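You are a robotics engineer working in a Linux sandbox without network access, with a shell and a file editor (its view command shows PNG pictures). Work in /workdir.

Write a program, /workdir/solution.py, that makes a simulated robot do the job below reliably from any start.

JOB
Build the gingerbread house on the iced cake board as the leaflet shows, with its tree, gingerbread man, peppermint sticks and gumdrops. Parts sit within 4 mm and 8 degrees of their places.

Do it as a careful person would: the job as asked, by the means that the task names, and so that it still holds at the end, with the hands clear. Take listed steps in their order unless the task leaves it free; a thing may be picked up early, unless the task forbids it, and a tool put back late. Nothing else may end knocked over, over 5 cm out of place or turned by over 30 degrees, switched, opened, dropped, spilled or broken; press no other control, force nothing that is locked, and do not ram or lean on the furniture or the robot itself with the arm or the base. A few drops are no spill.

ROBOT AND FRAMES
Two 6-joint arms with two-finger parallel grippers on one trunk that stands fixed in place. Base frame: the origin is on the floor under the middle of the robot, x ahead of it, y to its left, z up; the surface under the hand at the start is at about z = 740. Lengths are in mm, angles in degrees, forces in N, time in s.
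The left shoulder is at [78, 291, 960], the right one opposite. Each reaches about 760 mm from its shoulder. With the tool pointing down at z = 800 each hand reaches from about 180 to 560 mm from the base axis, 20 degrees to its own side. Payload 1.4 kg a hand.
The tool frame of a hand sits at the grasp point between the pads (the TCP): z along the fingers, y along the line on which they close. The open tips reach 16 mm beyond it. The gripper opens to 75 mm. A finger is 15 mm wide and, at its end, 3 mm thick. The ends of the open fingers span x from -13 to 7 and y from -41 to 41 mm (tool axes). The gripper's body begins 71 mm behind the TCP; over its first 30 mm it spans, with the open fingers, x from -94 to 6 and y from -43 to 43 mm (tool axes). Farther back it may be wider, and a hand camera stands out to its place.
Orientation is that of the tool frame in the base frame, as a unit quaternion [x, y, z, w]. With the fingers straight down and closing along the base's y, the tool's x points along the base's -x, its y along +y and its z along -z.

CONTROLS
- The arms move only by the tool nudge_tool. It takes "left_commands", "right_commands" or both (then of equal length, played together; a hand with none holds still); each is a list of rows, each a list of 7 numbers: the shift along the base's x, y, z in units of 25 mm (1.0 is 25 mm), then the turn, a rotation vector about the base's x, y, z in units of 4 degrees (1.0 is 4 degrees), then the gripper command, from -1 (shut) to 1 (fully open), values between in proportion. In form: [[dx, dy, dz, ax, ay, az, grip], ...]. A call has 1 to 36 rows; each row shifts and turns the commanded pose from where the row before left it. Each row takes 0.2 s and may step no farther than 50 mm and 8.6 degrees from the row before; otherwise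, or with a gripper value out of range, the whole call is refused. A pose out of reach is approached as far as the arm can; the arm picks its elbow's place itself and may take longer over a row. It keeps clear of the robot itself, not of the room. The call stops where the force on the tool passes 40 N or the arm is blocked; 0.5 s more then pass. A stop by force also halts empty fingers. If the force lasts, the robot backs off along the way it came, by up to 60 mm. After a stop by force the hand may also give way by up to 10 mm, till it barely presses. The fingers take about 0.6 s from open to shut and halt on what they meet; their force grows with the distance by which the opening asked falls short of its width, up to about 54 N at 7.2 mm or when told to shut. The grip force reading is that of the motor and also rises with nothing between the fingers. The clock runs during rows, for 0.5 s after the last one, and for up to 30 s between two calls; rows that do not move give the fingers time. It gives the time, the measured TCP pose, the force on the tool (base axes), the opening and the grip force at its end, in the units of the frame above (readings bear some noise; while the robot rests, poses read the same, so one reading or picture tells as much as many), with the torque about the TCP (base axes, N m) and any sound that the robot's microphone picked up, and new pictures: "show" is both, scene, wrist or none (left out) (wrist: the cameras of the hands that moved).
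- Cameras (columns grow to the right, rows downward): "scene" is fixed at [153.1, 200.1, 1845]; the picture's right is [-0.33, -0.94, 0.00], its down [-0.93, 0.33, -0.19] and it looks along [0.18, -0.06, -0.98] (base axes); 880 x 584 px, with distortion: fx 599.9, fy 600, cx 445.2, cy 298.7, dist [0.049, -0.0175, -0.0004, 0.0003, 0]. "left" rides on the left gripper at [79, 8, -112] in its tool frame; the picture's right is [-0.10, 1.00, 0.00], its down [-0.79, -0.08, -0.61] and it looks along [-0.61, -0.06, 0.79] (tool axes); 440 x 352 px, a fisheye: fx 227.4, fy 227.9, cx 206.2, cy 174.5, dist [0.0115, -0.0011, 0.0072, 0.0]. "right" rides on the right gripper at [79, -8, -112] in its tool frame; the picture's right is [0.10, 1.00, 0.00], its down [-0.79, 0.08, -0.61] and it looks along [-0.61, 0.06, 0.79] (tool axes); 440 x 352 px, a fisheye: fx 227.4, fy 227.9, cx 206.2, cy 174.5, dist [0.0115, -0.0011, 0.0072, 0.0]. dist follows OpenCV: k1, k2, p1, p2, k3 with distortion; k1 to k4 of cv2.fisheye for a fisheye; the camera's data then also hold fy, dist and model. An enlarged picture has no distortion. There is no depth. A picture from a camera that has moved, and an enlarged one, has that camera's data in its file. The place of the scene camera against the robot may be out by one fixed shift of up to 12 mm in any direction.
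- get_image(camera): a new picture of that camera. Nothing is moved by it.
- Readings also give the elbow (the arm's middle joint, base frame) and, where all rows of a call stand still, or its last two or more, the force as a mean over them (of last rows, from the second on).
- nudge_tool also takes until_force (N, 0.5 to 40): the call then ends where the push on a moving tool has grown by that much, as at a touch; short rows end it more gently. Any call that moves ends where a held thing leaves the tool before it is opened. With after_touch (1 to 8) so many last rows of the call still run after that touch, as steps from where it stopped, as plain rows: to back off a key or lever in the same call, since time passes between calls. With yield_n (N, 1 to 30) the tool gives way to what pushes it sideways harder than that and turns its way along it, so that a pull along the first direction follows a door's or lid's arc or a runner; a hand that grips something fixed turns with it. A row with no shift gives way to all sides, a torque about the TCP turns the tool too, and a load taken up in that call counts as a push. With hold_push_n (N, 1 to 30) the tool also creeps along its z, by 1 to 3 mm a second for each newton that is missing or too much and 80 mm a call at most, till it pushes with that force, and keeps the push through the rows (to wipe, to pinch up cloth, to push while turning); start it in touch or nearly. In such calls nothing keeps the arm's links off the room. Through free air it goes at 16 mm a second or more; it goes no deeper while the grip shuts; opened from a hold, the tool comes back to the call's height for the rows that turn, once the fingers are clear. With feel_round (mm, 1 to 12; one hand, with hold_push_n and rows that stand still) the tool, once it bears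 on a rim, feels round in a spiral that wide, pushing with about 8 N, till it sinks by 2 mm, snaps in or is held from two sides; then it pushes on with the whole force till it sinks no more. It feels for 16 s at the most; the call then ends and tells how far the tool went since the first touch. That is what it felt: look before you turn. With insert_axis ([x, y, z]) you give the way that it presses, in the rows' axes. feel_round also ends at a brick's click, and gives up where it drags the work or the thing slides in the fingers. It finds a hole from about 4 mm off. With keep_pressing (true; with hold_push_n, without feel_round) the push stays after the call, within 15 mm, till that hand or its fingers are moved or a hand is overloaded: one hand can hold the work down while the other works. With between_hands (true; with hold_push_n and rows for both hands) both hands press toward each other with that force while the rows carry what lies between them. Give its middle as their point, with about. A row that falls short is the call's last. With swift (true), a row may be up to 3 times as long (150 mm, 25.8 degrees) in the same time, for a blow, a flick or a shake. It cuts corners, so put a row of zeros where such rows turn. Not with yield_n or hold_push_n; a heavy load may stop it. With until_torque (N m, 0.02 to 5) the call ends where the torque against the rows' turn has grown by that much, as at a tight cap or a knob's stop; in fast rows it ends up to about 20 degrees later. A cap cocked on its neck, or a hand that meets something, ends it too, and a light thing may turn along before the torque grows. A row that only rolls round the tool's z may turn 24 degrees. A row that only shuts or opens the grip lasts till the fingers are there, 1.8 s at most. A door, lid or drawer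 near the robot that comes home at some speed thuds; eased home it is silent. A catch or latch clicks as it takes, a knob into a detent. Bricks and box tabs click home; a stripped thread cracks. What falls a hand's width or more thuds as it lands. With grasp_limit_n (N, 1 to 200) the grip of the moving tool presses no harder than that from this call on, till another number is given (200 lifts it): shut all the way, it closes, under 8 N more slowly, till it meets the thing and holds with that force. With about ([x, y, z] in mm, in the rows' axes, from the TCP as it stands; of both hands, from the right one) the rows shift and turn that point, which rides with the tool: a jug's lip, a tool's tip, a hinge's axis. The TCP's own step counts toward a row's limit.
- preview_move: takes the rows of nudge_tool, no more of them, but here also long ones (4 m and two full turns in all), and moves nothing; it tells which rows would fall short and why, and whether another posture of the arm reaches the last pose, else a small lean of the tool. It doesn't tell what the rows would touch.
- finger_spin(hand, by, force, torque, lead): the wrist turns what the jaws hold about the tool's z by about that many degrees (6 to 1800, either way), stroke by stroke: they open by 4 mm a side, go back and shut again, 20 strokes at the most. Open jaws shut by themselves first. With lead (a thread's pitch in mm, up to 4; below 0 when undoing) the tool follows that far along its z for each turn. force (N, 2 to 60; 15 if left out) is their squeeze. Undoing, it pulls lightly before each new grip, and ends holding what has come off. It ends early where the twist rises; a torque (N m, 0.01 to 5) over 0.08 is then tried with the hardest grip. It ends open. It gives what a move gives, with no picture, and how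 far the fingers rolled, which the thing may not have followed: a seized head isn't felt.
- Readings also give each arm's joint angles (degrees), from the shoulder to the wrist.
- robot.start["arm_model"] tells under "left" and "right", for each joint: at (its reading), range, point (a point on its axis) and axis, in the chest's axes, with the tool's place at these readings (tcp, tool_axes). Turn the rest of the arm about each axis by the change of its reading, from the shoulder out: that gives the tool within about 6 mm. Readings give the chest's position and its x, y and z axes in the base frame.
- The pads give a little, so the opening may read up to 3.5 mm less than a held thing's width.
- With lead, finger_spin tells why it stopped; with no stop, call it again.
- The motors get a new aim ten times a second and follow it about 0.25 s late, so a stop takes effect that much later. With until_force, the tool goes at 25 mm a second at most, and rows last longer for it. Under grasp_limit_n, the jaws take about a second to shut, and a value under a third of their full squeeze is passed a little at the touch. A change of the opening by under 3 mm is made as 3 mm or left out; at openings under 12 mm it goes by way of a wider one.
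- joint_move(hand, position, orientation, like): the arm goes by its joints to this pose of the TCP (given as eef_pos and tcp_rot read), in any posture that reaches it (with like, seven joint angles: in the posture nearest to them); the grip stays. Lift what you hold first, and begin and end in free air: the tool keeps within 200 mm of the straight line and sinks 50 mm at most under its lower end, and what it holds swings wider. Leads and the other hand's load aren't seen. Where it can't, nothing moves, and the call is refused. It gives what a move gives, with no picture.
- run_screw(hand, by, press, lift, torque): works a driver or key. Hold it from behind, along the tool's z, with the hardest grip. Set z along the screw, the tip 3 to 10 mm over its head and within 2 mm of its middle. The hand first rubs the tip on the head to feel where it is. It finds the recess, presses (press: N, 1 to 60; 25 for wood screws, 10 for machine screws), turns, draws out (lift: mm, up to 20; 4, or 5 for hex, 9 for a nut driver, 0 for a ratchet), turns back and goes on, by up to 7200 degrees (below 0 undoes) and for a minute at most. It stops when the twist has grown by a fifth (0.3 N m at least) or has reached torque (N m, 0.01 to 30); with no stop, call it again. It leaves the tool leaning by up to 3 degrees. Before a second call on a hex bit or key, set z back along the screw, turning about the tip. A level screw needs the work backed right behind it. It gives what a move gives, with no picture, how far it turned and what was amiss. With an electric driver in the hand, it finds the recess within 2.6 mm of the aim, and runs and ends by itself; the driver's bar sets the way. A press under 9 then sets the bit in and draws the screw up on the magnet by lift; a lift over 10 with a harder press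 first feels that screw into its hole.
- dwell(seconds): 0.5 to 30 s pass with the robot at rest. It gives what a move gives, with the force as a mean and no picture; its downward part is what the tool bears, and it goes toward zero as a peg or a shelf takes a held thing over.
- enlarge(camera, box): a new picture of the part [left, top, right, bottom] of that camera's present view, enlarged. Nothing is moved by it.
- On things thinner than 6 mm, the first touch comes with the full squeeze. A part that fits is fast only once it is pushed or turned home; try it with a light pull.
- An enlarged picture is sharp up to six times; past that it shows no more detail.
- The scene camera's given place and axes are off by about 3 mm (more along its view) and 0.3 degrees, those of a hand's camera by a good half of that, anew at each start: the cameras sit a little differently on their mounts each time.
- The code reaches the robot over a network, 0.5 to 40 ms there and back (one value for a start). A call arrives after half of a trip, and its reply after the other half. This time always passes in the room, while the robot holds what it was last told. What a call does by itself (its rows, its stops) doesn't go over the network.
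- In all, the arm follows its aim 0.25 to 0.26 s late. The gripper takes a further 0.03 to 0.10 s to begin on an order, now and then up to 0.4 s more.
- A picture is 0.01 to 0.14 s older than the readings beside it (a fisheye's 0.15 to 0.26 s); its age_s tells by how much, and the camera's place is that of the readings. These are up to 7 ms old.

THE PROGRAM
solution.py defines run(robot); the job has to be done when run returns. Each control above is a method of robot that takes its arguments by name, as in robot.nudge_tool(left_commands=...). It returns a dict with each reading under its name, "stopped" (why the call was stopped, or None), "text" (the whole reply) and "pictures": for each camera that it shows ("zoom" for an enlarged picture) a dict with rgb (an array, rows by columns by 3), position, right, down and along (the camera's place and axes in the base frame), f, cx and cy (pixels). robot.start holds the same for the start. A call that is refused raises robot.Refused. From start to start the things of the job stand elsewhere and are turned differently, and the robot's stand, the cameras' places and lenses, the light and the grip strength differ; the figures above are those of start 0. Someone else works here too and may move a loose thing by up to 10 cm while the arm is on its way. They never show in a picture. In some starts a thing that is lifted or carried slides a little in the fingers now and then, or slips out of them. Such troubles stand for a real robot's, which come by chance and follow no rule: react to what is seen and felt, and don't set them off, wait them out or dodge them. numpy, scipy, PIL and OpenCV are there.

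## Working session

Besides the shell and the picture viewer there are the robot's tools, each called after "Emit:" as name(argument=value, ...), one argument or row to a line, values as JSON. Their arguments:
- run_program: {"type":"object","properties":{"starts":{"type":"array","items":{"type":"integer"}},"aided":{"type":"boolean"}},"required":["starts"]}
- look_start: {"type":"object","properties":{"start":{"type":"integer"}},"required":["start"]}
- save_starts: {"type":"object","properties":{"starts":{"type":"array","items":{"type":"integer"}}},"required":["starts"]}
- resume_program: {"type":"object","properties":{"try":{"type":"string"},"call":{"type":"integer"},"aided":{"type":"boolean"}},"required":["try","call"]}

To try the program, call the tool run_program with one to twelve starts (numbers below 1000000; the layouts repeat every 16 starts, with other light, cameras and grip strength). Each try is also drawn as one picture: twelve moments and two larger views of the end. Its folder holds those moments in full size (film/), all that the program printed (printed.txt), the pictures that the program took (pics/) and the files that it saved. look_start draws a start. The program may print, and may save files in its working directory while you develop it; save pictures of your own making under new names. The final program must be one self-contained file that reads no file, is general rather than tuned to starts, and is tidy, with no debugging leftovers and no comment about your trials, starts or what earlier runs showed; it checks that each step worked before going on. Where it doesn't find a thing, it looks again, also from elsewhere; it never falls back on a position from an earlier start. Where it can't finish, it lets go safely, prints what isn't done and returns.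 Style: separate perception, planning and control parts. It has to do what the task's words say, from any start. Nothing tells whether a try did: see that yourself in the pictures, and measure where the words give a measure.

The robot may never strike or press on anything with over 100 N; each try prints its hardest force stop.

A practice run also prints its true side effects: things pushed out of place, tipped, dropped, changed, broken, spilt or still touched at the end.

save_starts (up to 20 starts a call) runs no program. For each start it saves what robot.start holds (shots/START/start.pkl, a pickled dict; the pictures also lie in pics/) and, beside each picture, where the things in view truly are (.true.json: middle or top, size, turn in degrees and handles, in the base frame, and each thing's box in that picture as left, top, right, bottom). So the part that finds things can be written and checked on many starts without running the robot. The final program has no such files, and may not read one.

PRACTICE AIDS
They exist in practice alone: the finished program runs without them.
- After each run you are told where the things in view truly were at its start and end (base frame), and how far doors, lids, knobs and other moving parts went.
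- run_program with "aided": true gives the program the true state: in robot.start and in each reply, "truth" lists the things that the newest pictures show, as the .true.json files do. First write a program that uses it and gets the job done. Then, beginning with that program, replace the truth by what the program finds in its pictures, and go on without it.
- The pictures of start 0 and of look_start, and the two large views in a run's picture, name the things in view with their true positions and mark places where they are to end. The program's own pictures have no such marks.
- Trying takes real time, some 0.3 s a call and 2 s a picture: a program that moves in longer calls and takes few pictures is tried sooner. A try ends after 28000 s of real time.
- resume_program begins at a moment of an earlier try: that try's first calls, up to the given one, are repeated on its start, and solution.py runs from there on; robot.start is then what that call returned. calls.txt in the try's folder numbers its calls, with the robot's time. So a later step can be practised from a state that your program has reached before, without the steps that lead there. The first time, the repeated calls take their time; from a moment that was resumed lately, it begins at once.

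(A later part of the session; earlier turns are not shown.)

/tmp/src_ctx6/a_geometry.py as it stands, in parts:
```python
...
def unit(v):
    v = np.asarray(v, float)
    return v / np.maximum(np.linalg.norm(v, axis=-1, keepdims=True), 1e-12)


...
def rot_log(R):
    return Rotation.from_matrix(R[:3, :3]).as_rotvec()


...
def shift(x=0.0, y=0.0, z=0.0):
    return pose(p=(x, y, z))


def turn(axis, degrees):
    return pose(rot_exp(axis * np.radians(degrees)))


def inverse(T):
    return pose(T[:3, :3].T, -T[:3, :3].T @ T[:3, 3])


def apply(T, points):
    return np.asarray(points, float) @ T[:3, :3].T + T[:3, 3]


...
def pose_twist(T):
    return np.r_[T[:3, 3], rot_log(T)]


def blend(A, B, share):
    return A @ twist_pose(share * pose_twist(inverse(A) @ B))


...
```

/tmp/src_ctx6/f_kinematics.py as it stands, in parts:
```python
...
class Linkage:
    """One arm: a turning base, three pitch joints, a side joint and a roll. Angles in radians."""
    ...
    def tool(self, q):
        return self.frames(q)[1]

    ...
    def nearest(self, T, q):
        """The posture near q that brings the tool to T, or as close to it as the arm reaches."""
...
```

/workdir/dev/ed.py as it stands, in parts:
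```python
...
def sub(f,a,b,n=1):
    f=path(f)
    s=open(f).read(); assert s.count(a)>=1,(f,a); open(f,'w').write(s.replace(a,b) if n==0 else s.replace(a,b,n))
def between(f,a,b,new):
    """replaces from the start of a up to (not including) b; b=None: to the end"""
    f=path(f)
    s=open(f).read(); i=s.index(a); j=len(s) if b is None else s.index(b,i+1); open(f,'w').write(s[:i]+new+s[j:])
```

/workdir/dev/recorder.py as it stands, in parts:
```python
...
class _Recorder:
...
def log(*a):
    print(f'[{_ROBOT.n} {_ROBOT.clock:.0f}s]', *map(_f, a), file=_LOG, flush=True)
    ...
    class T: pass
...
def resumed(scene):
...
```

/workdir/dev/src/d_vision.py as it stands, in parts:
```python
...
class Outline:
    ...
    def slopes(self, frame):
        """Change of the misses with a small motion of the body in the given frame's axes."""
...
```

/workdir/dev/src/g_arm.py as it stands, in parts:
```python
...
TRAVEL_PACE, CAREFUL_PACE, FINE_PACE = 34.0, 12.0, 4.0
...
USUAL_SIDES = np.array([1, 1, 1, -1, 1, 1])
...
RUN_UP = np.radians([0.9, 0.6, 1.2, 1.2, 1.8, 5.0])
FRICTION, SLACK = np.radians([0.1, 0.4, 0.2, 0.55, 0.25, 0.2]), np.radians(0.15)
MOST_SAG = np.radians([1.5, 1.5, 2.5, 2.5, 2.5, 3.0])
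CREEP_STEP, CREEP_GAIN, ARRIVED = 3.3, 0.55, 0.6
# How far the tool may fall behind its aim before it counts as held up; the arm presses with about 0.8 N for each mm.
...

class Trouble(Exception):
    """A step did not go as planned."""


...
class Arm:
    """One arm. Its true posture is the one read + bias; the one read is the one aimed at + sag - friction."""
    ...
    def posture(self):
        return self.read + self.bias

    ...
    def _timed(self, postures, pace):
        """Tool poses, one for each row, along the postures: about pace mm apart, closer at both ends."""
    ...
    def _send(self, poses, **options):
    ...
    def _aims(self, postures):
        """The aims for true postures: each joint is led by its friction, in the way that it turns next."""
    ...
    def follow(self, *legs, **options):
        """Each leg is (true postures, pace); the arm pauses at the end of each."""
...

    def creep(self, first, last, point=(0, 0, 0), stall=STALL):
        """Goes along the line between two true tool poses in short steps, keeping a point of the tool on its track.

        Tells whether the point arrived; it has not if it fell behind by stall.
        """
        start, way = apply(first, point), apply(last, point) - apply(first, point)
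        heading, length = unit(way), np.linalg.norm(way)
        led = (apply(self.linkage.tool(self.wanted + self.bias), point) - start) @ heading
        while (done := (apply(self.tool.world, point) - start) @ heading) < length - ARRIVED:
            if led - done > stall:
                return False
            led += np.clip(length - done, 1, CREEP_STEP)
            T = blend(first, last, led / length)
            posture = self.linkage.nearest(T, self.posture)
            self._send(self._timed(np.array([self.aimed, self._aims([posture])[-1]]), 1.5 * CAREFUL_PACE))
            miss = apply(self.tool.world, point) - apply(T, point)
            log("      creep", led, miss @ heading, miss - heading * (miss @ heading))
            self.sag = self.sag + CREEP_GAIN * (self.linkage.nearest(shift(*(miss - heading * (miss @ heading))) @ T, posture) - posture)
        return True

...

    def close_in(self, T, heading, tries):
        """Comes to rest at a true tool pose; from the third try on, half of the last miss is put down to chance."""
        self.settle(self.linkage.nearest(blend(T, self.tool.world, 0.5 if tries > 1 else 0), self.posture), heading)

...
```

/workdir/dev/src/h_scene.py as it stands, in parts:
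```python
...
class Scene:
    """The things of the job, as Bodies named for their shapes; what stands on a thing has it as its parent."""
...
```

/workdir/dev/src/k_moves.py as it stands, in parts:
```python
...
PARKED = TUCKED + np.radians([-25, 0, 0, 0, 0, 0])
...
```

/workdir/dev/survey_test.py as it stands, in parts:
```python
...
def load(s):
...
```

```bash
cd /workdir/dev
cat ed.py; head -12 src/a_geometry.py; ./py - <<'EOF'
from g_arm import *
import pickle
st=pickle.load(open('/workdir/shots/0/start.pkl','rb'))
np.set_printoptions(precision=2,suppress=True,linewidth=200)
for hand in ('left','right'):
  L=Linkage(st,hand)
  for q in ([46.7, 48, 48.9, 60.4, 106.9, 34.3],[30, 33, 68, 65, 90, 0],[10,10,95,75,90,0]):
    q=np.radians(q); T,J=L.slopes(q); p=np.array([0,0,60.])
    V=T[:3,:3]@(J[:3]+np.cross(J[3:].T,p).T); h=-L.side*q[0]; R=np.array([[np.cos(h),np.sin(h),0],[-np.sin(h),np.cos(h),0],[0,0,1]])
    print(hand,'crook',np.degrees(L.crook).round(1),'mm/deg r,t,z\n',R@V*np.pi/180,'\n rate/mm',np.degrees(L.posture(shift(z=-1)@T)-q))
EOF
```

```text
import os
def path(f): return next(p for p in ('/workdir/dev/src/'+f,'/workdir/dev/'+f) if os.path.exists(p))
def sub(f,a,b,n=1):
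    f=path(f)
    s=open(f).read(); assert s.count(a)>=1,(f,a); open(f,'w').write(s.replace(a,b) if n==0 else s.replace(a,b,n))
def between(f,a,b,new):
    """replaces from the start of a up to (not including) b; b=None: to the end"""
    f=path(f)
    s=open(f).read(); i=s.index(a); j=len(s) if b is None else s.index(b,i+1); open(f,'w').write(s[:i]+new+s[j:])
from contextlib import contextmanager
from copy import copy
from functools import lru_cache
from itertools import product

import cv2
import numpy as np
from scipy.optimize import least_squares
from scipy.spatial import ConvexHull, cKDTree
from scipy.spatial.transform import Rotation

# ======================================================================================
left crook 13.7 mm/deg r,t,z
 [[ 0.73 -1.43 -4.51 -5.04 -0.28  0.47]
 [-9.56 -0.   -0.   -0.    3.9  -0.61]
 [-0.   -9.21 -5.79 -1.42  0.68 -0.  ]] 
 rate/mm [ 0.   -0.04  0.31 -0.26  0.    0.  ]
left crook 13.7 mm/deg r,t,z
 [[ 0.   -1.19 -5.06 -5.27 -0.   -0.  ]
 [-7.78  0.    0.    0.    3.95 -0.77]
 [-0.   -7.43 -4.92 -0.52  0.   -0.  ]] 
 rate/mm [-0.   -0.01  0.25 -0.23  0.   -0.  ]
left crook 13.7 mm/deg r,t,z
 [[ 0.   -0.8  -5.34 -5.24  0.   -0.  ]
 [-4.78 -0.   -0.   -0.    3.95 -0.77]
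 [ 0.   -4.43 -3.63  0.77  0.   -0.  ]] 
 rate/mm [-0.    0.01  0.22 -0.23  0.   -0.  ]
right crook 13.8 mm/deg r,t,z
 [[ 0.73 -1.43 -4.51 -5.04 -0.28  0.47]
 [ 9.56  0.    0.    0.   -3.91  0.61]
 [-0.   -9.21 -5.79 -1.42  0.68 -0.  ]] 
 rate/mm [ 0.   -0.04  0.31 -0.26  0.    0.  ]
right crook 13.8 mm/deg r,t,z
 [[ 0.   -1.2  -5.06 -5.27 -0.   -0.  ]
 [ 7.78 -0.   -0.   -0.   -3.95  0.77]
 [-0.   -7.43 -4.92 -0.52  0.   -0.  ]] 
 rate/mm [ 0.   -0.01  0.25 -0.23  0.    0.  ]
right crook 13.8 mm/deg r,t,z
 [[ 0.   -0.8  -5.34 -5.24  0.   -0.  ]
 [ 4.78  0.    0.    0.   -3.95  0.77]
 [ 0.   -4.43 -3.63  0.77  0.   -0.  ]] 
 rate/mm [ 0.    0.01  0.22 -0.23  0.    0.  ]
```

```bash
cd /workdir/dev; ./py - <<'EOF'
from ed import *
sub('a_geometry.py','import least_squares','import least_squares, nnls')
between('g_arm.py','CREEP_STEP, CREEP_GAIN','class Trouble','''CREEP_STEP, CREEP_GAIN, ARRIVED, CLOSE_ENOUGH = 3.0, 0.6, 0.6, 0.25
# A joint that has to turn faster than this (per mm of the way) cannot be kept from turning back.
BRISK = np.radians(0.06)
# How far the tool may fall behind its aim before it counts as held up; the arm presses with about 0.8 N for each mm.
STALL, SOFT_STALL = 4.5, 2.5
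# In a yielding move the arm keeps its elbow steady, and so follows a line more closely.
STEADILY = {"yield_n": 30}


''')
between('g_arm.py','    def creep(self','    def close_in','''    def _onward(self, track, point, step, sides, gain):
        """Turns of the joints, none against its side, that move a point of the tool by a step and towards its track."""
        T, slopes = self.linkage.slopes(self.posture)
        miss = pose_twist(inverse(T @ shift(*point)) @ track @ shift(*point))
        miss[:3] *= max(1 - CLOSE_ENOUGH / (np.linalg.norm(miss[:3]) + 1e-9), 0)
        slopes[:3] += np.cross(slopes[3:].T, point).T
        weights = np.repeat((1, 45), 3)[:, None]
        forward = np.r_[step @ T[:3, :3], 0, 0, 0]
        plain = np.linalg.lstsq(weights * slopes, forward, rcond=None)[0]
        wish = weights[:, 0] * (forward + gain * miss * np.repeat((1, 0.5), 3))
        return sides * nnls(np.vstack([weights * slopes, 10 * np.eye(6)]) * sides, np.r_[wish, 10 * plain])[0]

    def creep(self, first, last, point=(0, 0, 0), stall=STALL):
        """Goes along the line between two true tool poses in short steps, keeping a point of the tool on its track.

        No joint turns back on the way, so that friction and play stay taken up. Tells whether the point arrived; it has
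        not if it fell behind by stall.
        """
        start, way = apply(first, point), apply(last, point) - apply(first, point)
        heading, length = unit(way), np.linalg.norm(way)

        def progress(read):
            return (apply(self.linkage.tool(read + self.bias), point) - start) @ heading

        if progress(self.wanted) < progress(self.read):
            self.wanted = self.read
        rates = self.posture - self.linkage.nearest(shift(*-heading) @ self.tool.world, self.posture)
        sides = np.where(np.where(np.abs(rates) > BRISK, rates, self.sides) < 0, -1, 1)
        while (done := progress(self.read)) < length - ARRIVED:
            behind, step = progress(self.wanted) - done, np.clip(length - done, 1.5, CREEP_STEP)
            if behind > stall:
                return False
            turns = self._onward(blend(first, last, done / length), point, step * heading, sides, CREEP_GAIN * (behind < 2))
            aims = np.array([self.aimed, self._aims([self.wanted + self.bias + turns])[-1]])
            self._send(self._timed(aims, 1.5 * CAREFUL_PACE), **STEADILY)
            miss = apply(self.tool.world, point) - start - progress(self.read) * heading  # DEV
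            log("      creep", progress(self.read), progress(self.wanted) - progress(self.read), miss, np.degrees(turns), np.degrees(rot_log(inverse(last) @ self.tool.world)))
            if progress(self.read) - done > 0.7 * step:
                self._take_stock()
        return True

    def _take_stock(self):
        """Notes how far the joints hang off their aims, now that nothing holds the tool up."""
        self.sag, self.wanted = self.read - self.aimed + FRICTION * self.sides, self.read

    def run_up(self, posture, heading=-Z):
        """The posture from which to come to rest at this one, ready to move on along the heading."""
        T = self.linkage.tool(posture)
        rates = (self.linkage.nearest(shift(*(32 * heading)) @ T, posture) - posture) / 4
        sides = np.where(np.abs(rates) > np.radians(0.05), np.sign(rates), USUAL_SIDES)
        return posture - rates - RUN_UP * sides

    def settle(self, posture, heading=-Z, route=()):
        """Comes to rest at a true posture in free air, by way of the route and a run-up."""
        legs = [([*route, self.run_up(posture, heading)], TRAVEL_PACE), ([posture], 2 * FINE_PACE)]
        self.follow(*legs, **({} if len(route) else STEADILY))
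        self._take_stock()
        if np.any(np.abs(self.sag) > MOST_SAG):
            log("RESYNC", self.hand, np.degrees(self.sag))
            self.aim, self.sag = self.linkage.tool(self.read + FRICTION * self.sides), np.zeros(6)

''')
sub('g_arm.py','MOST_SAG = np.radians([1.5, 1.5, 2.5, 2.5, 2.5, 3.0])','MOST_SAG = np.radians([1.5, 2.5, 4.0, 3.5, 2.5, 3.0])')
EOF
grep -n "def route" -A32 src/i_space.py; cat > /tmp/exp.py <<'EOF'
def run(robot):
    import pickle
    scene = Scene([Arm(robot, hand) for hand in ("left", "right")]); resumed(scene)
    arm = scene.arms[0]; L = arm.linkage
    scene.arms[1].settle(PARKED, route=[PARKED])
    rng = np.random.default_rng(0); p = np.array([0, 0, 85.])
    for name, q in (('A', [46.7, 45, 48.9, 63, 106.9, 34.3]), ('D', [46.7, 50, 35, 68, 80, -20]), ('B', [30, 30, 68, 68, 90, 0])):
        q = np.radians(q); T = L.tool(q); arm.settle(q, route=[q])
        for mode in ({}, {'yield_n': 30}):
            STEADILY.clear(); STEADILY.update(mode); es = []
            for k in range(6):
                G = shift(*rng.normal(0, 1.5, 3)) @ T; arm.close_in(G, -Z, 0); es.append(apply(arm.tool.world, p) - apply(G, p))
            log('SETTLE', name, mode, *es)
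        for k in range(2):
            arm.close_in(T, -Z, 0); G = shift(*(np.array([2, 1.0, 0]) * (1 - 2 * k))) @ arm.tool.world @ shift(*p) @ turn(Y, 0.6 - 1.2 * k) @ shift(*-p)
            log('DOWN', name); arm.creep(G, shift(z=-24) @ G, p)
            G = shift(*(np.array([-1, 1.0, 0]) * (1 - 2 * k))) @ G
            log('ON', name); arm.creep(G, shift(z=-45) @ G, p)
            log('UP', name); arm.creep(shift(z=-45) @ G, shift(z=-27) @ G, p)
EOF
./py build.py /tmp/exp.py
```

```text
97:    def route(self, first, last, gap, load=None, margin=22.0):
98-        """Postures to pass between two postures, or None; it rises over things, or draws the arm in."""
99-        def escapes(posture):
100-            T = self.arm.linkage.tool(posture)
101-            raised = [self.arm.linkage.posture(shift(z=h) @ T) for h in (35, 80, 130)]
102-            raised += [posture - np.radians([0, a, b, 0, 0, 0]) for a, b in ((8, 0), (16, 0), (20, -8), (28, 0))]
103-            tucked = np.r_[posture[0], TUCKED[1:4], posture[4:]]
104-            ways = [[]] + [[q] for q in raised if within_limits(self.arm, q)]
105-            return ways + [way + [tucked] for way in ways]
106-
107-        @lru_cache(maxsize=None)
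108-        def open_leg(a, b):
109-            return self.is_open(np.array(a), np.array(b), gap, load, margin)
110-
111-        ways = [[first, *a, *b[::-1], last] for a in escapes(first) for b in escapes(last)]
112-        for way in sorted(ways, key=lambda w: np.sum(np.abs(np.diff(w, axis=0))[:, :4].max(axis=1) + 0.1)):
113-            stops = way[1:-1]
114-            if np.all(self.clearance(stops, gap, load) >= margin) if stops else True:
115-                if all(open_leg(tuple(a), tuple(b)) for a, b in zip(way, way[1:])):
116-                    return stops
117-        return None
118-
119-
120-def viewpoints(arm, target, distances, elevations, rolls=(0,), row=80):
121-    """Postures, with their camera poses, that show the target in the clear upper half of the picture."""
122-    heading = np.degrees(np.arctan2(*(target - arm.linkage.base)[1::-1]))
123-    aside = turn(X, np.degrees((row - arm.lens.centre[1]) / arm.lens.f[1]))
124-    cameras = np.array([shift(*target) @ turn(Z, heading + azimuth + 90) @ turn(X, 90 + elevation) @ turn(Z, roll)
125-                        @ shift(z=-distance) @ aside for azimuth, elevation, distance, roll
126-                        in product(range(-120, 121, 20), elevations, distances, rolls)])
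127-    postures = arm.linkage.posture(cameras @ inverse(arm.camera.local))
128-    good = within_limits(arm, postures)
129-    return postures[good], cameras[good]
2113 lines
```

Emit:
resume_program(
  try="026_start32",
  call=79,
  aided=true,
)

```text
start 32: the program ran to its end; ended at 410 s after 181 calls; force stops 0; side effects: none; picture: runs/028_start32/film.png
truly, at the start (base frame, mm): iced cake board middle [421.0, 13.0, 752.0], turned 173.0 degrees; gingerbread wall middle [360.0, 250.0, 779.0], turned -95.0 degrees; doorway gable middle [463.0, 241.0, 801.0], turned -95.0 degrees; tree half middle [487.0, 419.0, 789.0], turned -97.0 degrees; gingerbread roof middle [351.0, -426.0, 752.0], turned -160.0 degrees; gingerbread wall middle [411.0, 246.0, 779.0], turned -95.0 degrees; window gable middle [515.0, 237.0, 801.0], turned -95.0 degrees; tree half middle [539.0, 412.0, 789.0], turned -97.0 degrees; gingerbread roof middle [395.0, -206.0, 752.0], turned 1.0 degrees; gingerbread door cookie middle [384.0, 432.0, 773.0], turned -97.0 degrees; gingerbread man middle [436.0, 426.0, 778.0], turned -97.0 degrees; gingerbread chimney middle [479.0, -453.0, 763.0], turned -34.0 degrees; peppermint stick middle [478.0, -202.0, 775.0], turned -91.0 degrees; peppermint stick middle [478.0, -242.0, 775.0], turned -91.0 degrees; red gumdrop middle [288.0, -185.0, 750.0], turned -28.0 degrees; green gumdrop middle [467.0, -304.0, 750.0], turned -119.0 degrees
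truly, at the end (base frame, mm): iced cake board middle [421.0, 13.0, 752.0], turned 173.0 degrees; gingerbread wall middle [360.0, 250.0, 779.0], turned -95.0 degrees; doorway gable middle [463.0, 241.0, 801.0], turned -95.0 degrees; tree half middle [487.0, 419.0, 789.0], turned -97.0 degrees; gingerbread roof middle [351.0, -426.0, 752.0], turned -160.0 degrees; gingerbread wall middle [411.0, 246.0, 779.0], turned -95.0 degrees; window gable middle [515.0, 237.0, 801.0], turned -95.0 degrees; tree half middle [539.0, 412.0, 789.0], turned -97.0 degrees; gingerbread roof middle [395.0, -206.0, 752.0], turned 1.0 degrees; gingerbread door cookie middle [384.0, 432.0, 773.0], turned -97.0 degrees; gingerbread man middle [436.0, 426.0, 778.0], turned -97.0 degrees; gingerbread chimney middle [479.0, -453.0, 763.0], turned -34.0 degrees; peppermint stick middle [478.0, -202.0, 775.0], turned -91.0 degrees; peppermint stick middle [478.0, -242.0, 775.0], turned -91.0 degrees; red gumdrop middle [288.0, -185.0, 750.0], turned -28.0 degrees; green gumdrop middle [467.0, -304.0, 750.0], turned -119.0 degrees
```

```bash
cd /workdir; sed -E 's/^\[([0-9]+) [0-9]+s\] +//; s/-0\.0/0/g; s/0\.0([] ])/0\1/g; s/creep //' runs/028_start32/log.txt | cut -c1-170
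```

```text
resumed /workdir/runs/026_start32/state_79.npy 0.35
SETTLE A {} [-0.1 -1.2 1.1] [-0.2 0.7 -1.2] [-1.0 0.5 -0.1] [2.1 0.4 2.4] [-0.6 -0.8 -1.1] [-0.4 1.3 -1.8]
SETTLE A {'yield_n': 30} [0.4 0.1 1.1] [-0.5 0 -0.5] [0.9 -0.4 0] [-0.4 -0.6 0.9] [-0.1 0.5 -0.2] [-0.5 0.1 -0.2]
DOWN A
2.04 0.97 [-0.5 -1.3 0] [0 0 0.7 -0.7 0.3 0] [0.1 -0.8 -0.1]
3.92 2.09 [-0.9 -1.5 0] [0 0 0.7 -0.6 0.1 0] [0.1 -0.7 0]
5.84 3.17 [-1.3 -0.7 0] [0 -0.2 1.0 -0.8 0 0] [-0.1 -0.7 0]
10.03 1.99 [-1.4 -0.3 0] [0 -0.2 1.0 -0.8 0 0] [-0.2 -0.6 0.1]
15.13 -2.10 [-1.5 0.3 0] [0 0 0.7 -0.7 0.1 0] [-0.4 -0.4 0]
16.61 1.53 [0.1 -0.7 0] [0 0 0.7 -0.8 0.1 0] [-0.3 -0.9 0]
19.71 1.43 [0.2 -0.8 0] [0 0 0.7 -0.6 0 0] [-0.3 -0.9 0]
20.74 1.98 [1.2 -0.9 0] [0 0 0.7 -0.6 0 0] [-0.3 -1.0 0]
25.88 -0.17 [-0.3 0.1 0] [0 0 0.7 -0.5 0 0] [-0.5 -0.7 0]
ON A
30.59 -1.71 [0.1 0 0] [0 -0.1 0.8 -0.6 0 0] [-0.6 -0.7 0.1]
32.89 0.70 [0.4 0.1 0] [0 0 0.7 -0.6 0 0] [-0.6 -0.7 0]
35.28 0.61 [0 -0.3 0] [0 0 0.7 -0.6 0 0] [-0.5 -0.7 0]
36.90 1.39 [-0.1 -0.5 0] [0 0 0.7 -0.7 0 0] [-0.6 -0.7 0.1]
39.40 1.89 [0.1 -0.3 0] [0 0 0.7 -0.7 0 0] [-0.6 -0.7 0.1]
42.02 0.38 [0.3 0 0] [0 0 0.7 -0.7 0 0] [-0.6 -0.8 0]
44.32 0.68 [0.6 -0.5 0] [0 0 0.7 -0.7 0 0] [-0.6 -0.8 0]
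47.60 -1.78 [0.1 0.6 0] [0 0 0.3 -0.3 0 0] [-0.7 -0.7 0.1]
UP A
0.78 -0.39 [1.1 0.2 0] [0 0 -0.7 0.7 0 0] [-0.6 -0.8 -0.1]
3.88 -0.10 [1.0 0.1 0] [0 0 -0.7 0.8 0 0] [-0.6 -0.8 -0.1]
6.88 0.00 [0.8 0.1 0] [0 0 -0.7 0.8 0 0] [-0.6 -0.8 0]
9.30 0.58 [-0.1 0.2 0] [0 0 -0.7 0.7 0 0] [-0.7 -0.7 0.1]
11.80 0.50 [-0.4 0.1 0] [0 0 -0.7 0.7 0 0] [-0.7 -0.7 0.1]
15.81 -1.01 [0.3 0.4 0] [0 0 -0.7 0.6 0 0] [-0.6 -0.7 -0.1]
17.71 0.29 [0 0 0] [0 0 -0.5 0.5 0 0] [-0.6 -0.7 0]
DOWN A
2.84 0.16 [0.4 0.3 0] [0.2 -0.4 1.4 -1.0 0.2 0.1] [-0.2 0.5 0.3]
6.64 -0.80 [0.4 0.5 0] [0 -0.3 1.3 -1.0 0 0.1] [-0.2 0.5 0.3]
9.14 0.50 [0.1 0.6 0] [0 -0.3 1.2 -1.0 0.1 0.1] [-0.2 0.5 0.3]
12.55 -0.40 [-0.7 0.6 0] [0 -0.2 1.1 -1.0 0 0.1] [-0.3 0 0]
12.36 3.19 [1.6 -0.4 0] [0 -0.1 0.8 -0.8 0 0] [-0.1 -0.2 -0.3]
16.43 2.12 [1.3 0.1 0] [0 -0.1 0.9 -0.8 0 0] [-0.1 -0.1 -0.2]
21.74 -2.31 [-0.2 1.3 0] [0.1 -0.1 0.9 -0.7 0 0] [-0.3 0 -0.1]
21.63 2.37 [0.7 -0.6 0] [0 0 0.5 -0.6 0 0] [-0.1 -0.1 -0.3]
23.93 2.44 [0.5 -0.9 0] [0 0 0.6 -0.6 0 0] [-0.1 -0.1 -0.2]
ON A
27.86 -0.93 [-0.6 0.8 0] [0 0 0.7 -0.7 0 0] [-0.2 -0.1 -0.2]
28.86 2.00 [0.1 -0.1 0] [0 0 0.7 -0.8 0 0] [-0.1 -0.2 -0.3]
32.56 1.31 [0.3 0.1 0] [0 0 0.7 -0.7 0 0] [-0.1 -0.2 -0.3]
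35.14 0.42 [-0.3 -0.1 0] [0 0 0.7 -0.7 0 0] [-0.1 -0.1 -0.2]
39.84 -1.70 [-0.7 0.8 0] [0 0 0.7 -0.7 0 0] [-0.2 0 -0.3]
42.53 0.30 [-0.7 0 0] [0 0 0.7 -0.8 0 0] [-0.1 -0.1 -0.3]
44.27 0.72 [0.8 -0.4 0] [0 0 0.6 -0.6 0 0] [0 -0.4 -0.3]
47.96 -2.18 [-0.3 0.4 0] [0 0 0.3 -0.3 0 0] [-0.1 -0.2 -0.3]
UP A
0.91 -0.87 [0.7 -0.8 0] [0 0 -0.7 0.7 0 0] [0.1 -0.5 -0.3]
3.23 0.69 [-0.1 0.1 0] [0 0 -0.7 0.8 0 0] [0 -0.4 -0.2]
8.12 -1.89 [0.7 -0.2 0] [0 0 -0.7 0.7 0 0] [0 -0.5 -0.4]
10.10 1.01 [0.1 0.1 0] [0 0 -0.7 0.8 0 0] [-0.1 -0.5 -0.3]
12.73 1.39 [-0.8 0.2 0] [0 0 -0.7 0.7 0 0] [0 -0.4 -0.2]
17.71 -1.99 [0.5 -0.6 0] [0 0 -0.7 0.6 0 0] [0.1 -0.5 -0.3]
SETTLE D {} [0.1 1.0 -1.9] [0.2 -1.6 -0.8] [1.0 0.5 0.6] [-1.1 1.6 0.9] [-0.3 -0.7 -0.3] [0.5 -1.3 1.7]
SETTLE D {'yield_n': 30} [-1.0 0.9 -1.6] [0.2 -0.3 0] [-0.5 1.1 -1.0] [0.9 -0.6 2.0] [-0.5 -0.2 -1.1] [-0.5 0.2 -0.1]
DOWN D
2.19 0.84 [-1.6 -0.5 0] [0 -0.4 1.5 -1.1 0.3 0] [0 -0.6 -0.1]
5.92 -0.71 [-1.3 0.1 0] [0 -0.3 1.3 -1.0 0.2 0] [-0.3 -0.3 -0.3]
8.66 0.28 [-0.7 0.6 0] [0 -0.3 1.3 -1.0 0.1 0] [-0.4 -0.3 -0.3]
12.64 -0.96 [-1.1 0.8 0] [0 -0.3 1.2 -1.0 0 0] [-0.3 -0.2 -0.2]
15.31 0.34 [0.3 0 0] [0 -0.2 1.1 -0.9 0 0] [-0.5 -0.3 -0.3]
18.12 0.21 [0.3 -0.1 0] [0 -0.2 1.1 -0.8 0 0] [-0.5 -0.3 -0.3]
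21.62 -0.49 [0.2 0.2 0] [0 -0.2 1.1 -0.8 0 0] [-0.5 -0.3 -0.3]
23.41 0.60 [0.4 -0.4 0] [0 -0.1 0.7 -0.6 0 0] [-0.4 -0.5 -0.3]
ON D
26.09 0.32 [1.1 -0.2 0] [0 -0.3 1.2 -0.7 0 0] [-0.4 -0.2 -0.4]
30.02 -0.91 [-0.5 0.5 0] [0 -0.2 1.1 -0.8 0 0] [-0.3 -0.1 -0.4]
30.31 2.71 [1.0 -1.6 0] [0 -0.1 0.9 -0.8 0 0] [-0.4 -0.5 -0.3]
35.56 0.47 [-0.2 0.1 0] [0 -0.2 1.0 -0.8 0 0] [-0.4 -0.1 -0.4]
37.99 0.58 [0.2 -0.5 0] [0 -0.1 0.9 -0.7 0 0] [-0.4 -0.3 -0.3]
41.86 -0.87 [0.5 0.1 0] [0 -0.1 0.8 -0.7 0 0] [-0.4 -0.1 -0.4]
44.00 0.86 [0.4 -0.5 0] [0 -0.1 0.8 -0.7 0 0] [-0.4 -0.2 -0.4]
44.99 0.52 [0.2 -0.5 0] [0 0 0.4 -0.3 0 0] [-0.4 -0.3 -0.3]
UP D
4.08 -1.07 [0.4 -1.2 0] [0 0 -0.7 0.7 0 0] [-0.4 -0.5 -0.3]
5.93 1.15 [0.1 0.2 0] [0 0 -0.7 0.8 0.1 0] [-0.4 -0.4 -0.3]
12.03 -1.95 [0.9 -0.9 0] [0 0 -0.7 0.6 0 0] [-0.5 -0.7 -0.2]
13.69 1.33 [0.2 -0.1 0] [0 0 -0.7 0.8 0 0] [-0.4 -0.5 -0.3]
16.66 1.37 [-0.1 0 0] [0 0 -0.7 0.6 0 0] [-0.5 -0.6 -0.3]
17.70 0.46 [-0.7 0.4 0] [0 0 -0.3 0.3 0 0] [-0.4 -0.5 -0.3]
DOWN D
2.71 0.32 [1.2 0.1 0] [0.1 -0.7 2.1 -1.4 0 0.1] [0 0.6 0]
5.47 0.26 [0 0.6 0] [0 -0.7 2.0 -1.3 0 0] [0.1 0.7 0]
7.81 0.67 [0 0.4 0] [0 -0.6 1.7 -1.3 0 0] [0 0.6 0]
11.52 -0.69 [-0.1 0.6 0] [0 -0.5 1.6 -1.2 0 0] [0 0.6 0]
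14.32 0.21 [0.3 0.3 0] [0 -0.4 1.5 -1.1 0 0] [0 0.6 0]
17.82 -0.49 [-0.4 0.3 0] [0 -0.4 1.5 -1.1 0 0] [0 0.6 0]
20.65 0.18 [-0.1 0.6 0] [0 -0.4 1.4 -1.1 0 0] [-0.1 0.5 -0.1]
24.25 -0.60 [0 0.2 0] [0 -0.3 1.3 -1.0 0 0] [-0.1 0.5 -0.1]
ON D
24.91 2.35 [0.2 0.1 0] [0 -0.2 1.0 -1.0 0 0] [-0.2 0.1 0]
29.75 0.52 [-0.6 0.6 0] [0 -0.2 1.0 -0.8 0 0] [-0.1 0.3 -0.1]
32.35 0.40 [-0.4 0.8 0] [0 -0.2 1.0 -0.9 0 0] [-0.1 0.3 -0.1]
36.49 -1.14 [-0.7 0.4 0] [0 -0.1 1.0 -0.9 0 0] [-0.1 0.2 0.1]
37.04 2.45 [0.9 -0.5 0] [0 -0.1 0.9 -0.8 0 0] [-0.2 -0.1 0]
41.82 0.68 [-0.1 -0.3 0] [0 -0.1 0.9 -0.8 0 0] [-0.2 0.1 0]
44.12 0.70 [0.5 -0.4 0] [0 -0.1 0.9 -0.8 0 0] [-0.2 0.1 0]
46.22 -0.60 [0.2 -0.5 0] [0 -0.1 0.5 -0.4 0 0] [-0.2 0.1 0]
UP D
3.66 -1.88 [0.9 -0.8 0] [0 0 -0.7 0.7 0 0] [-0.4 -0.4 0.1]
7.56 -0.90 [0.7 -1.0 0] [0 0 -0.7 0.8 0 0] [-0.4 -0.4 0.1]
11.16 -0.60 [0.6 -0.9 0] [0 0 -0.7 0.8 0 0] [-0.4 -0.4 0.1]
13.26 0.89 [0.3 -0.1 0] [0 0 -0.7 0.7 0 0] [-0.4 -0.4 0.1]
18.14 -1.88 [0.8 -0.4 0] [0 0 -0.7 0.6 0 0] [-0.5 -0.5 0.1]
SETTLE B {} [0.4 -1.3 -0.8] [-0.5 -0.5 0.3] [-0.6 0.7 -0.3] [0 -0.1 0.2] [0.6 1.0 0.3] [-0.2 -0.2 0.8]
SETTLE B {'yield_n': 30} [-0.9 0.3 -0.5] [0.5 -0.5 0.8] [0 -0.2 -0.7] [-0.2 0.1 0.4] [-0.1 0.2 0.1] [0.7 -0.6 0.5]
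DOWN B
2.10 0.90 [-1.4 -0.9 0] [0 0 0.7 -0.8 0.2 0] [0 -0.6 0]
6.15 -1.05 [-1.7 0 0] [0 0 0.7 -0.7 0.2 0] [-0.1 -0.5 0]
7.77 1.39 [-0.3 -1.0 0] [0 0 0.7 -0.8 0.1 0] [0 -0.7 -0.1]
11.87 0.29 [0.5 0.5 0] [0 0 0.7 -0.6 0.1 0] [-0.6 -0.8 -0.4]
13.10 1.76 [0.1 -0.1 0] [0 0 0.7 -0.6 0 0] [-0.5 -0.7 -0.3]
16.56 1.32 [-0.4 0.6 0] [0 0 0.7 -0.7 0 0] [-0.6 -0.6 -0.3]
19.46 0.10 [-0.2 0.3 0] [0 0 0.7 -0.7 0 0] [-0.6 -0.6 -0.3]
22.86 -0.40 [-0.5 0.4 0] [0 0 0.7 -0.7 0 0] [-0.6 -0.6 -0.3]
23.27 1.09 [0.6 -0.4 0] [0 0 0.3 -0.4 0 0] [-0.6 -0.8 -0.3]
25.20 0.65 [0.2 -0.1 0] [0 0 0.3 -0.3 0 0] [-0.5 -0.7 -0.3]
ON B
29.49 -1.29 [-0.1 0 0] [0 0 0.7 -0.5 0 0] [-0.6 -0.4 -0.3]
32.79 -0.30 [-0.5 0.3 0] [0 0 0.7 -0.7 0 0] [-0.6 -0.4 -0.3]
34.66 1.13 [0.3 -0.3 0] [0 0 0.7 -0.7 0 0] [-0.6 -0.6 -0.3]
37.75 1.03 [0.1 -0.4 0] [0 0 0.7 -0.7 0 0] [-0.6 -0.6 -0.3]
40.75 0.00 [-0.1 0 0] [0 0 0.7 -0.7 0 0] [-0.6 -0.6 -0.4]
43.55 0.20 [-0.3 0 0] [0 0 0.7 -0.7 0 0] [-0.6 -0.6 -0.4]
45.45 -0.40 [-0.4 -0.2 0] [0 0 0.3 -0.4 0 0] [-0.6 -0.6 -0.4]
UP B
2.54 0.01 [0.8 -0.3 0] [0 0 -0.7 0.7 0 0] [-0.6 -0.8 -0.4]
6.18 -0.64 [0.9 0.1 0] [0 0 -0.7 0.8 0 0] [-0.7 -0.7 -0.4]
10.05 -0.86 [0.3 0.1 0] [0 0 -0.7 0.8 0 0] [-0.6 -0.6 -0.3]
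13.04 0.00 [0.2 -0.2 0] [0 0 -0.7 0.7 0 0] [-0.6 -0.6 -0.3]
15.61 0.44 [0 0 0] [0 0 -0.7 0.7 0 0] [-0.6 -0.4 -0.3]
18.11 -0.11 [0.1 -0.2 0] [0 0 -0.5 0.6 0 0] [-0.6 -0.4 -0.3]
DOWN B
3.30 -0.30 [0.5 0.9 0] [0.1 -0.4 1.3 -1.0 0 0.1] [0 0.6 0]
6.80 -0.50 [0.1 1.6 0] [0.1 -0.2 1.1 -0.9 0 0.1] [0 0.6 0]
8.84 0.95 [-0.1 0.2 0] [0.1 -0.2 0.9 -0.9 0 0.1] [0.1 0.5 0]
11.27 1.52 [1.1 -0.1 0] [0 -0.2 1.0 -0.9 0 0] [0 0.2 0]
15.54 -1.27 [-1.5 0.5 0] [0 -0.2 1.0 -0.8 0 0] [0.1 0.5 0]
17.08 1.46 [0.5 -0.8 0] [0 0 0.7 -0.8 0 0] [0.1 0 0]
20.51 1.02 [0 -0.2 0] [0 -0.1 0.8 -0.7 0 0] [0.1 0.1 0]
23.48 0.04 [0 -0.2 0] [0 0 0.7 -0.7 0 0] [0.1 0 0]
ON B
26.38 0.10 [-0.9 0.8 0] [0 0 0.7 -0.8 0 0] [0.1 0 0]
28.67 0.71 [-0.4 0.1 0] [0 0 0.7 -0.8 0 0] [-0.1 -0.1 0.2]
31.51 0.16 [-0.3 -0.1 0] [0 0 0.7 -0.7 0 0] [0 -0.2 0]
34.46 0.04 [-0.6 0.2 0] [0 0 0.7 -0.7 0 0] [-0.1 -0.1 0]
37.31 0.15 [-0.5 -0.3 0] [0 0 0.7 -0.8 0 0] [0 -0.2 0.1]
41.60 -1.30 [-1.1 0.2 0] [0 0 0.7 -0.7 0 0] [0 -0.2 0]
42.69 1.90 [0.9 -0.5 0] [0 0 0.7 -0.8 0 0] [-0.1 -0.6 0.1]
47.26 -0.37 [-1.0 0.5 0] [0 0 0.5 -0.5 0 0] [0 -0.3 0]
UP B
2.07 -1.33 [1.9 -0.5 0] [0 0 -0.7 0.6 0 0] [-0.2 -0.8 0.1]
3.99 1.07 [0.1 0.2 0] [0 0 -0.7 0.9 0 0.1] [-0.2 -0.5 0.1]
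7.30 0.77 [-0.4 0.3 0] [0 0 -0.7 0.7 0 0] [-0.2 -0.5 0.1]
12.77 -2.47 [0.6 -0.5 0] [0 0 -0.7 0.7 0 0] [-0.3 -0.8 -0.1]
14.86 0.91 [-0.6 0.4 0] [0 0 -0.7 0.8 0 0] [-0.2 -0.4 -0.3]
18.10 0.68 [0 0.3 0] [0 0 -0.7 0.7 0 0] [-0.2 -0.5 -0.3]
```

```bash
cd /workdir/dev; cat src/e_search.py src/h_scene.py; cat rerun.py
```

```text
from d_vision import *

# ======================================================================================
# Perception: finding things on the table by their colours
# ======================================================================================

WORK_AREA = np.array([(140, -600), (730, 640)])
CELL, LAYER = 4.0, 8.0


class Snapshot:
    """A view, fixed in the world, with the colours of the pixels that nothing known covers."""

    def __init__(self, view, tint, known):
        self.view, self.tint, self.free = view.fixed(), tint, np.ones(view.size[::-1], np.float32)
        self.cover(known)

    def cover(self, bodies, border=3):
        view = self.view
        coarse = np.stack(np.meshgrid(*(np.arange(2, n, 4.0) for n in view.size)), axis=-1)
        owner = Sight(view.camera, bodies).cast(view.ray(coarse.reshape(-1, 2)))[2]
        free = cv2.erode(np.float32(owner < 0).reshape(coarse.shape[:2]), np.ones((border, border)))
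        self.free *= cv2.resize(free, tuple(map(int, view.size)), interpolation=cv2.INTER_NEAREST)

    def sample(self, points):
        """The colour at each point of the world, and whether it is in sight."""
        pixels = self.view.pixels(apply(inverse(self.view.camera.world), points))
        return self.view.sample(pixels) - self.tint, self.view.holds(pixels) * self.view.sample(pixels, self.free)


def table_tint(snapshots):
    """The commonest colour in the lighter half of what shows where the table is bound to be."""
    points = np.stack(np.meshgrid(np.arange(260, 500, 6.0), np.arange(-480, 560, 6.0), TABLE_Z), axis=-1)[:, :, 0]
    shown = [colour[seen > 0.5] for colour, seen in (s.sample(points) for s in snapshots) if seen.sum() > 100]
    colours = np.vstack([colour[colour[:, 2] > np.median(colour[:, 2]), :2] for colour in shown])
    tint = np.median(colours, axis=0)
    for reach in (0.1, 0.06, 0.04):
        tint = np.median(colours[np.linalg.norm(colours - tint, axis=1) < reach], axis=0)
    return np.r_[tint, 0].astype(np.float32)


def table_outline(snapshots):
    """The half planes (a, b, c with ax + by + c < 0) round all that shows the table's colour."""
    points = np.stack(np.meshgrid(*(np.arange(a, b, 6.0) for a, b in WORK_AREA.T), TABLE_Z), axis=-1)[:, :, 0]
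    votes = sum(seen * np.where(np.linalg.norm(colour[..., :2], axis=-1) < 0.08, 1, -0.7)
                for colour, seen in (s.sample(points) for s in snapshots))
    plain = cv2.morphologyEx(np.uint8(votes > 0.5), cv2.MORPH_OPEN, np.ones((7, 7)))
    return ConvexHull(points[plain > 0][:, :2]).equations


def likeness(colour, material):
    """From 0 to 1: how well colours suit a material."""
    own, colour = CHROMA[material, :2], colour[..., :2]
    along, across = colour @ own / (own @ own), colour @ (own[1], -own[0]) / (own @ own)
    width = 0.3 * np.clip(along, 0.5, 1.5)
    return np.clip(2 * along - 0.5, 0, 1) * np.clip(2.2 - 0.8 * along, 0, 1) * np.exp(-0.5 * (across / width) ** 2)


@lru_cache(maxsize=None)
def colour_marks(mesh):
    """(material, points) for each colour that a shape shows from above, the chief one first; and points round it."""
    points, normals, materials = surface(mesh, 4.0)
    above = Sight(Body("above", shift(z=2000) @ turn(X, 180)), [Body("shape", np.eye(4), mesh)])
    rays = (points + 0.3 * normals) * (1, -1, -1) + (0, 0, 2000)
    shown = TRACKED[materials] & (normals[:, 2] > -0.3) & (above.cast(unit(rays))[0] > np.linalg.norm(rays, axis=1) - 45)
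    low, high = points.min(axis=0) - 8, points.max(axis=0) + 8
    corners = np.array([(x, y, low[2] + 8) for x, y in (low[:2], (high[0], low[1]), high[:2], (low[0], high[1]))])
    around = np.linspace(corners, np.roll(corners, 1, axis=0), 10, endpoint=False).reshape(-1, 3)
    shares = np.bincount(materials[shown]) / shown.sum()
    order = np.random.default_rng(0).permutation(len(points))
    return [(m, points[order][(shown & (materials == m))[order]][:56])
            for m in np.argsort(-shares) if shares[m] > 0.04], around


class ColourField:
    """What a set of snapshots shows over an area of the table, layer by layer."""

    def __init__(self, snapshots, area, margin):
        self.snapshots, self.pad = snapshots, int(margin / CELL)
        self.x, self.y = (np.arange(a - self.pad * CELL, b + self.pad * CELL, CELL) for a, b in np.transpose(area))
        self.layers, self.maps = {}, {}

    def _map(self, material, layer):
        """Summed likeness and the count of views, cell by cell, at one height."""
        if layer not in self.layers:
            points = np.stack(np.broadcast_arrays(self.x[:, None], self.y, TABLE_Z + layer * LAYER), axis=-1)
            self.layers[layer] = [snapshot.sample(points) for snapshot in self.snapshots]
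        if (material, layer) not in self.maps:
            sums = sum(np.dstack([likeness(colour, material) * seen, seen]) for colour, seen in self.layers[layer])
            self.maps[material, layer] = cv2.GaussianBlur(np.float32(sums), (0, 0), 0.8)
        return self.maps[material, layer]

    def _share(self, material, points):
        """For a shape's origin at each cell: the mean likeness at its points."""
        rows, columns = len(self.x) - 2 * self.pad, len(self.y) - 2 * self.pad
        sums = np.zeros((rows, columns, 2), np.float32)
        for i, j, layer in np.round(points / (CELL, CELL, LAYER) + (self.pad, self.pad, 0)).astype(int):
            sums += self._map(material, layer)[i:i + rows, j:j + columns]
        return sums[..., 0] / np.maximum(sums[..., 1], 0.6 * len(points))

    def candidates(self, mesh, height, yaws, count, allowed):
        """The best (score, pose) pairs for a shape that stands upright at that height."""
        marks, around = colour_marks(mesh)
        scores = []
        for yaw in yaws:
            T = shift(z=height - TABLE_Z) @ turn(Z, yaw)
            inside = np.prod([self._share(material, apply(T, points)) + 0.02 for material, points in marks], axis=0)
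            scores.append(inside ** (1 / len(marks)) * (1 - self._share(marks[0][0], apply(T, around))))
        scores, found = np.array(scores) * allowed(self.x[self.pad:-self.pad, None], self.y[self.pad:-self.pad]), []
        for _ in range(count):
            k, i, j = np.unravel_index(scores.argmax(), scores.shape)
            found.append((float(scores[k, i, j]), shift(self.x[i + self.pad], self.y[j + self.pad], height) @ turn(Z, yaws[k])))
            alike = np.abs((np.array(yaws) - yaws[k] + 180) % 360 - 180) < 25
            scores[alike, max(i - 5, 0):i + 6, max(j - 5, 0):j + 6] = 0
        return found
from g_arm import *

# ======================================================================================
# Perception: the arms' joint offsets, and where the things of the job stand
# ======================================================================================

BOARD_TOP = TABLE_Z + BOARD_THICKNESS
MOUNT_LOW, MOUNT_HIGH = np.array([-80, -440, 794]), np.array([163, 440, 861])
PACKED = {"wide rack": zip(("wall", "wall", "doorway gable", "window gable"), (shift(0, y, RACK_FLOOR) for y in RACK_SLOTS)),
          "narrow rack": zip(("door", "man", "lower tree half", "upper tree half"), (shift(0, y, RACK_FLOOR) for y in RACK_SLOTS)),
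          "stick holder": [("stick", shift(x, 0, 4)) for x in (-20, 20)]}
PACKED = {name: list(parts) for name, parts in PACKED.items()}
# What stands on the table, with the turn (degrees) after which it looks the same, and the step to seek it by.
STANDING = {"board": (360, 4), "wide rack": (360, 6), "narrow rack": (360, 6), "roof": (180, 6), "chimney": (180, 15),
            "stick holder": (180, 10), "red gumdrop": (1, 1), "green gumdrop": (1, 1), "yellow gumdrop": (1, 1)}
STANDING_DOUBTS = {"wide rack": (0, 180), "narrow rack": (0, 180), "chimney": (0, 90)}
SURE_SHARE, LEAST_SHARE = 0.75, 0.5


def standing(mm, degrees):
    return mm, mm, 0.01, 0.002, 0.002, degrees


class Calibration:
    """Fits each arm's joint offsets, and the board's place, to where the hand cameras saw the board."""

    MIDDLE, NOISE = shift(-20, 0, 110), np.r_[0.7, 0.7, 0.7, np.radians([0.25, 0.25, 0.25])]

    def __init__(self, arms, board):
        self.arms, self.board, self.sightings = arms, board, []

    def add(self, arm):
        self.sightings.append((self.arms.index(arm), arm.read, inverse(self.board.world) @ arm.camera.world))

    def _misses(self, v):
        board = shift(v[12], v[13], BOARD_TOP) @ turn(Z, v[14])
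        found = [v[:12] / 4]
        for i, read, seen in self.sightings:
            arm = self.arms[i]
            reckoned = arm.linkage.tool(read + np.radians(v[6 * i:6 * i + 6])) @ self.MIDDLE
            found.append(pose_twist(inverse(reckoned) @ board @ seen @ inverse(arm.camera.local) @ self.MIDDLE) / self.NOISE)
        return np.concatenate(found)

    def solve(self):
        """Gives the typical miss, in units of the expected noise."""
        first = np.r_[np.degrees([a.offsets for a in self.arms]).ravel(), self.board.local[:2, 3], yaw_of(self.board.local)]
        result = least_squares(self._misses, first, loss="soft_l1", ftol=1e-4)
        self.board.local = shift(*result.x[12:14], BOARD_TOP) @ turn(Z, result.x[14])
        for arm, offsets in zip(self.arms, np.radians(result.x[:12]).reshape(2, 6)):
            arm.offsets = offsets
            arm.set_bias(offsets)
        return float(np.sqrt(np.mean(result.fun[12:] ** 2)))


class Scene:
    """The things of the job, as Bodies named for their shapes; what stands on a thing has it as its parent."""

    def __init__(self, arms):
        self.arms, self.things, self.tints, self.places, self.failed = arms, [], {}, {}, set()
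        self.board = self.add("board")
        self.mount = Body("mount", np.eye(4), block(MOUNT_LOW, MOUNT_HIGH, HAND))
        self.unseen = [Body("unseen", np.eye(4), block((170, -600, TABLE_Z), (700, 620, 860), UNSURE))]
        self.table, self.seen_from = [(0, 0, -1)], None
        self.far_edge = np.array([[0.0], [560.0], [20.0]])

    def add(self, name):
        thing = Body(name, np.eye(4), SHAPES[name])
        self.things += [thing, *(Body(part, T, SHAPES[part], thing) for part, T in PACKED.get(name, ()))]
        return thing

    def family(self, thing):
        return [b for b in self.things if thing in b.chain()]

    def named(self, name):
        return [b for b in self.things if b.name == name]

    def other(self, arm):
        return self.arms[1 - self.arms.index(arm)]

    def snapshot(self, arm, view, known=()):
        return Snapshot(view, self.tints.get(arm, 0), [*known, self.mount, *(b for a in self.arms for b in a.parts)])

    def near(self, point, reach=300):
        """The bodies that may hide something at a point, or show behind it."""
        close = [b for b in self.things if np.linalg.norm(b.world[:2, 3] - point[:2]) < reach]
        return [*close, self.mount, *(b for arm in self.arms for b in arm.parts)]

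    def on_table(self, point):
        return np.all([a * point[0] + b * point[1] + c < 0 for a, b, c in self.table], axis=0)

    def seek(self, thing, snapshots, area=WORK_AREA, spread=(2, 0.5), count=10):
        """Puts a thing where the snapshots show it best; gives the share of its outline that shows there."""
        family, (period, step) = self.family(thing), STANDING[thing.name]
        mesh = joined([b.mesh.moved(inverse(thing.world) @ b.world) for b in family])
        field = ColourField(snapshots, area, np.linalg.norm(np.abs(mesh.triangles).max(axis=(0, 1))[:2]) + 20)
        height, trials, last_yaw = BOARD_TOP if thing is self.board else TABLE_Z, [], yaw_of(thing.local)

        def allowed(x, y):
            """The leaflet's pictures, beyond the board and the racks, are not to be taken for small things."""
            corner = self.board.world[:2, 3] - (0, 100)
            return self.on_table((x, y)) & ((x < corner[0]) | (y < corner[1]) | thing.name.endswith(("board", "rack")))

        for score, T in field.candidates(mesh, height, np.arange(0, period, step), count, allowed):
            for yaw in STANDING_DOUBTS.get(thing.name, (0,)):
                thing.local = T @ turn(Z, yaw)
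                share, seen_from = self._verify(family, apply(thing.world, colour_marks(mesh)[0][0][1]), snapshots, spread)
                trials.append((share * score ** 0.25, share, thing.local, seen_from))
            if max(trial[1] for trial in trials) > SURE_SHARE:
                break
        log("seek", thing.name, [(round(t[1], 2), *np.round(t[2][:2, 3]).astype(int).tolist(), round(yaw_of(t[2]))) for t in trials])
        _, share, thing.local, self.seen_from = max(trials, key=lambda trial: trial[0])
        thing.local = thing.local @ turn(Z, period * round((last_yaw - yaw_of(thing.local)) / period))
        return share

    def _verify(self, family, points, snapshots, spread):
        """Fits a thing to the snapshots that show it largest; gives its support and the pose of their first camera."""
        def worth(s):
            size = s.view.f[0] / np.linalg.norm((s.view.camera.world - family[0].world)[:3, 3])
            return s.sample(points[None])[1].mean() ** 2 * np.sqrt(size)

        views = [s.view.fixed() for s in sorted(snapshots, key=worth, reverse=True)[:3] if worth(s) > 0.1]
        if not views:
            return 0.0, snapshots[0].view.camera.world
        free = {family[0]: standing(10, 10), **{v.camera: np.repeat(spread, 3) for v in views}}
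        others = [b for b in self.near(family[0].position) if b in self.things or b is self.mount]
        fit = Fit(views, family, others, free, (16, 12, 9, 7, 5, 3))
        return float(np.mean([fit.support([b])[1] for b in family])), views[0].camera.world

    def place_mount(self, views):
        """The plate that carries the arms overhangs the table; where its edge shows, its place is measured."""
        self.mount.mesh = block((MOUNT_HIGH[0] - 300, -380, MOUNT_LOW[2]), (MOUNT_HIGH[0], 380, MOUNT_HIGH[2]), HAND)
        fit = Fit(views, [self.mount], [], {self.mount: (5, 0.01, 0.01, 0.002, 0.002, 0.3)}, (20, 14, 9, 6))
        self.mount.mesh = block(MOUNT_LOW, MOUNT_HIGH, HAND)
        log("mount", fit.support([self.mount]), self.mount.local[0, 3], yaw_of(self.mount.local))

    def loose(self, name):
        return [b for b in self.named(name) if b.parent is not self.board]

    @contextmanager
    def supposing(self, thing, parent, local):
        before = thing.parent, thing.local
        thing.parent, thing.local = parent, local
        try:
            yield
        finally:
            thing.parent, thing.local = before

    def backdrop(self, y, z):
        """How far ahead the room is free: the leaflet leans away behind the things, and other gear stands upright."""
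        y_marks, edge, lean = self.far_edge
        return np.interp(y, y_marks, edge) + np.clip(0.5 * (z - TABLE_Z), 0, np.interp(y, y_marks, lean))

    def note_far_edge(self):
        points = np.vstack([apply(b.world, surface(b.mesh, 4.0)[0]) for b in self.things])
        y = np.arange(-700, 701, 20.0)
        beside = np.maximum(np.abs(points[:, 1] - y[:, None]) - 100, 0)
        edge = np.maximum(np.max(points[:, 0] - 0.5 * beside, axis=1) + 30, 495)
        self.far_edge = y, edge, np.clip(y - self.board.world[1, 3] + 40, 30, 110)
"""offline replay of a run with its own (or the current) solution.py, from the start or from a checkpoint"""
from replay import *
import importlib.util
def load(path):
    sp=importlib.util.spec_from_file_location('sol',path); m=importlib.util.module_from_spec(sp); sp.loader.exec_module(m); return m
def setup(run,state=None,until=None,own=True):
    R=Replay(run,until); m=load(R.d+'/solution.py' if own else '/workdir/solution.py')
    os.makedirs('/tmp/rr',exist_ok=True); os.chdir('/tmp/rr')
    if state:
        k=max(i for i in range(state+1) if R.c[i][1] in('nudge_tool','dwell'))
        st=dict(R.start); st.update({a:b for a,b in R.c[k][3].items() if a!='pictures'}); R.start=st; R.i=state; m.RESUME=f'{R.d}/state_{state}.pkl'
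    return R,m
def go(R,m):
    try: m.run(R)
    except End: pass
    print(open('/tmp/rr/log.txt').read())
```

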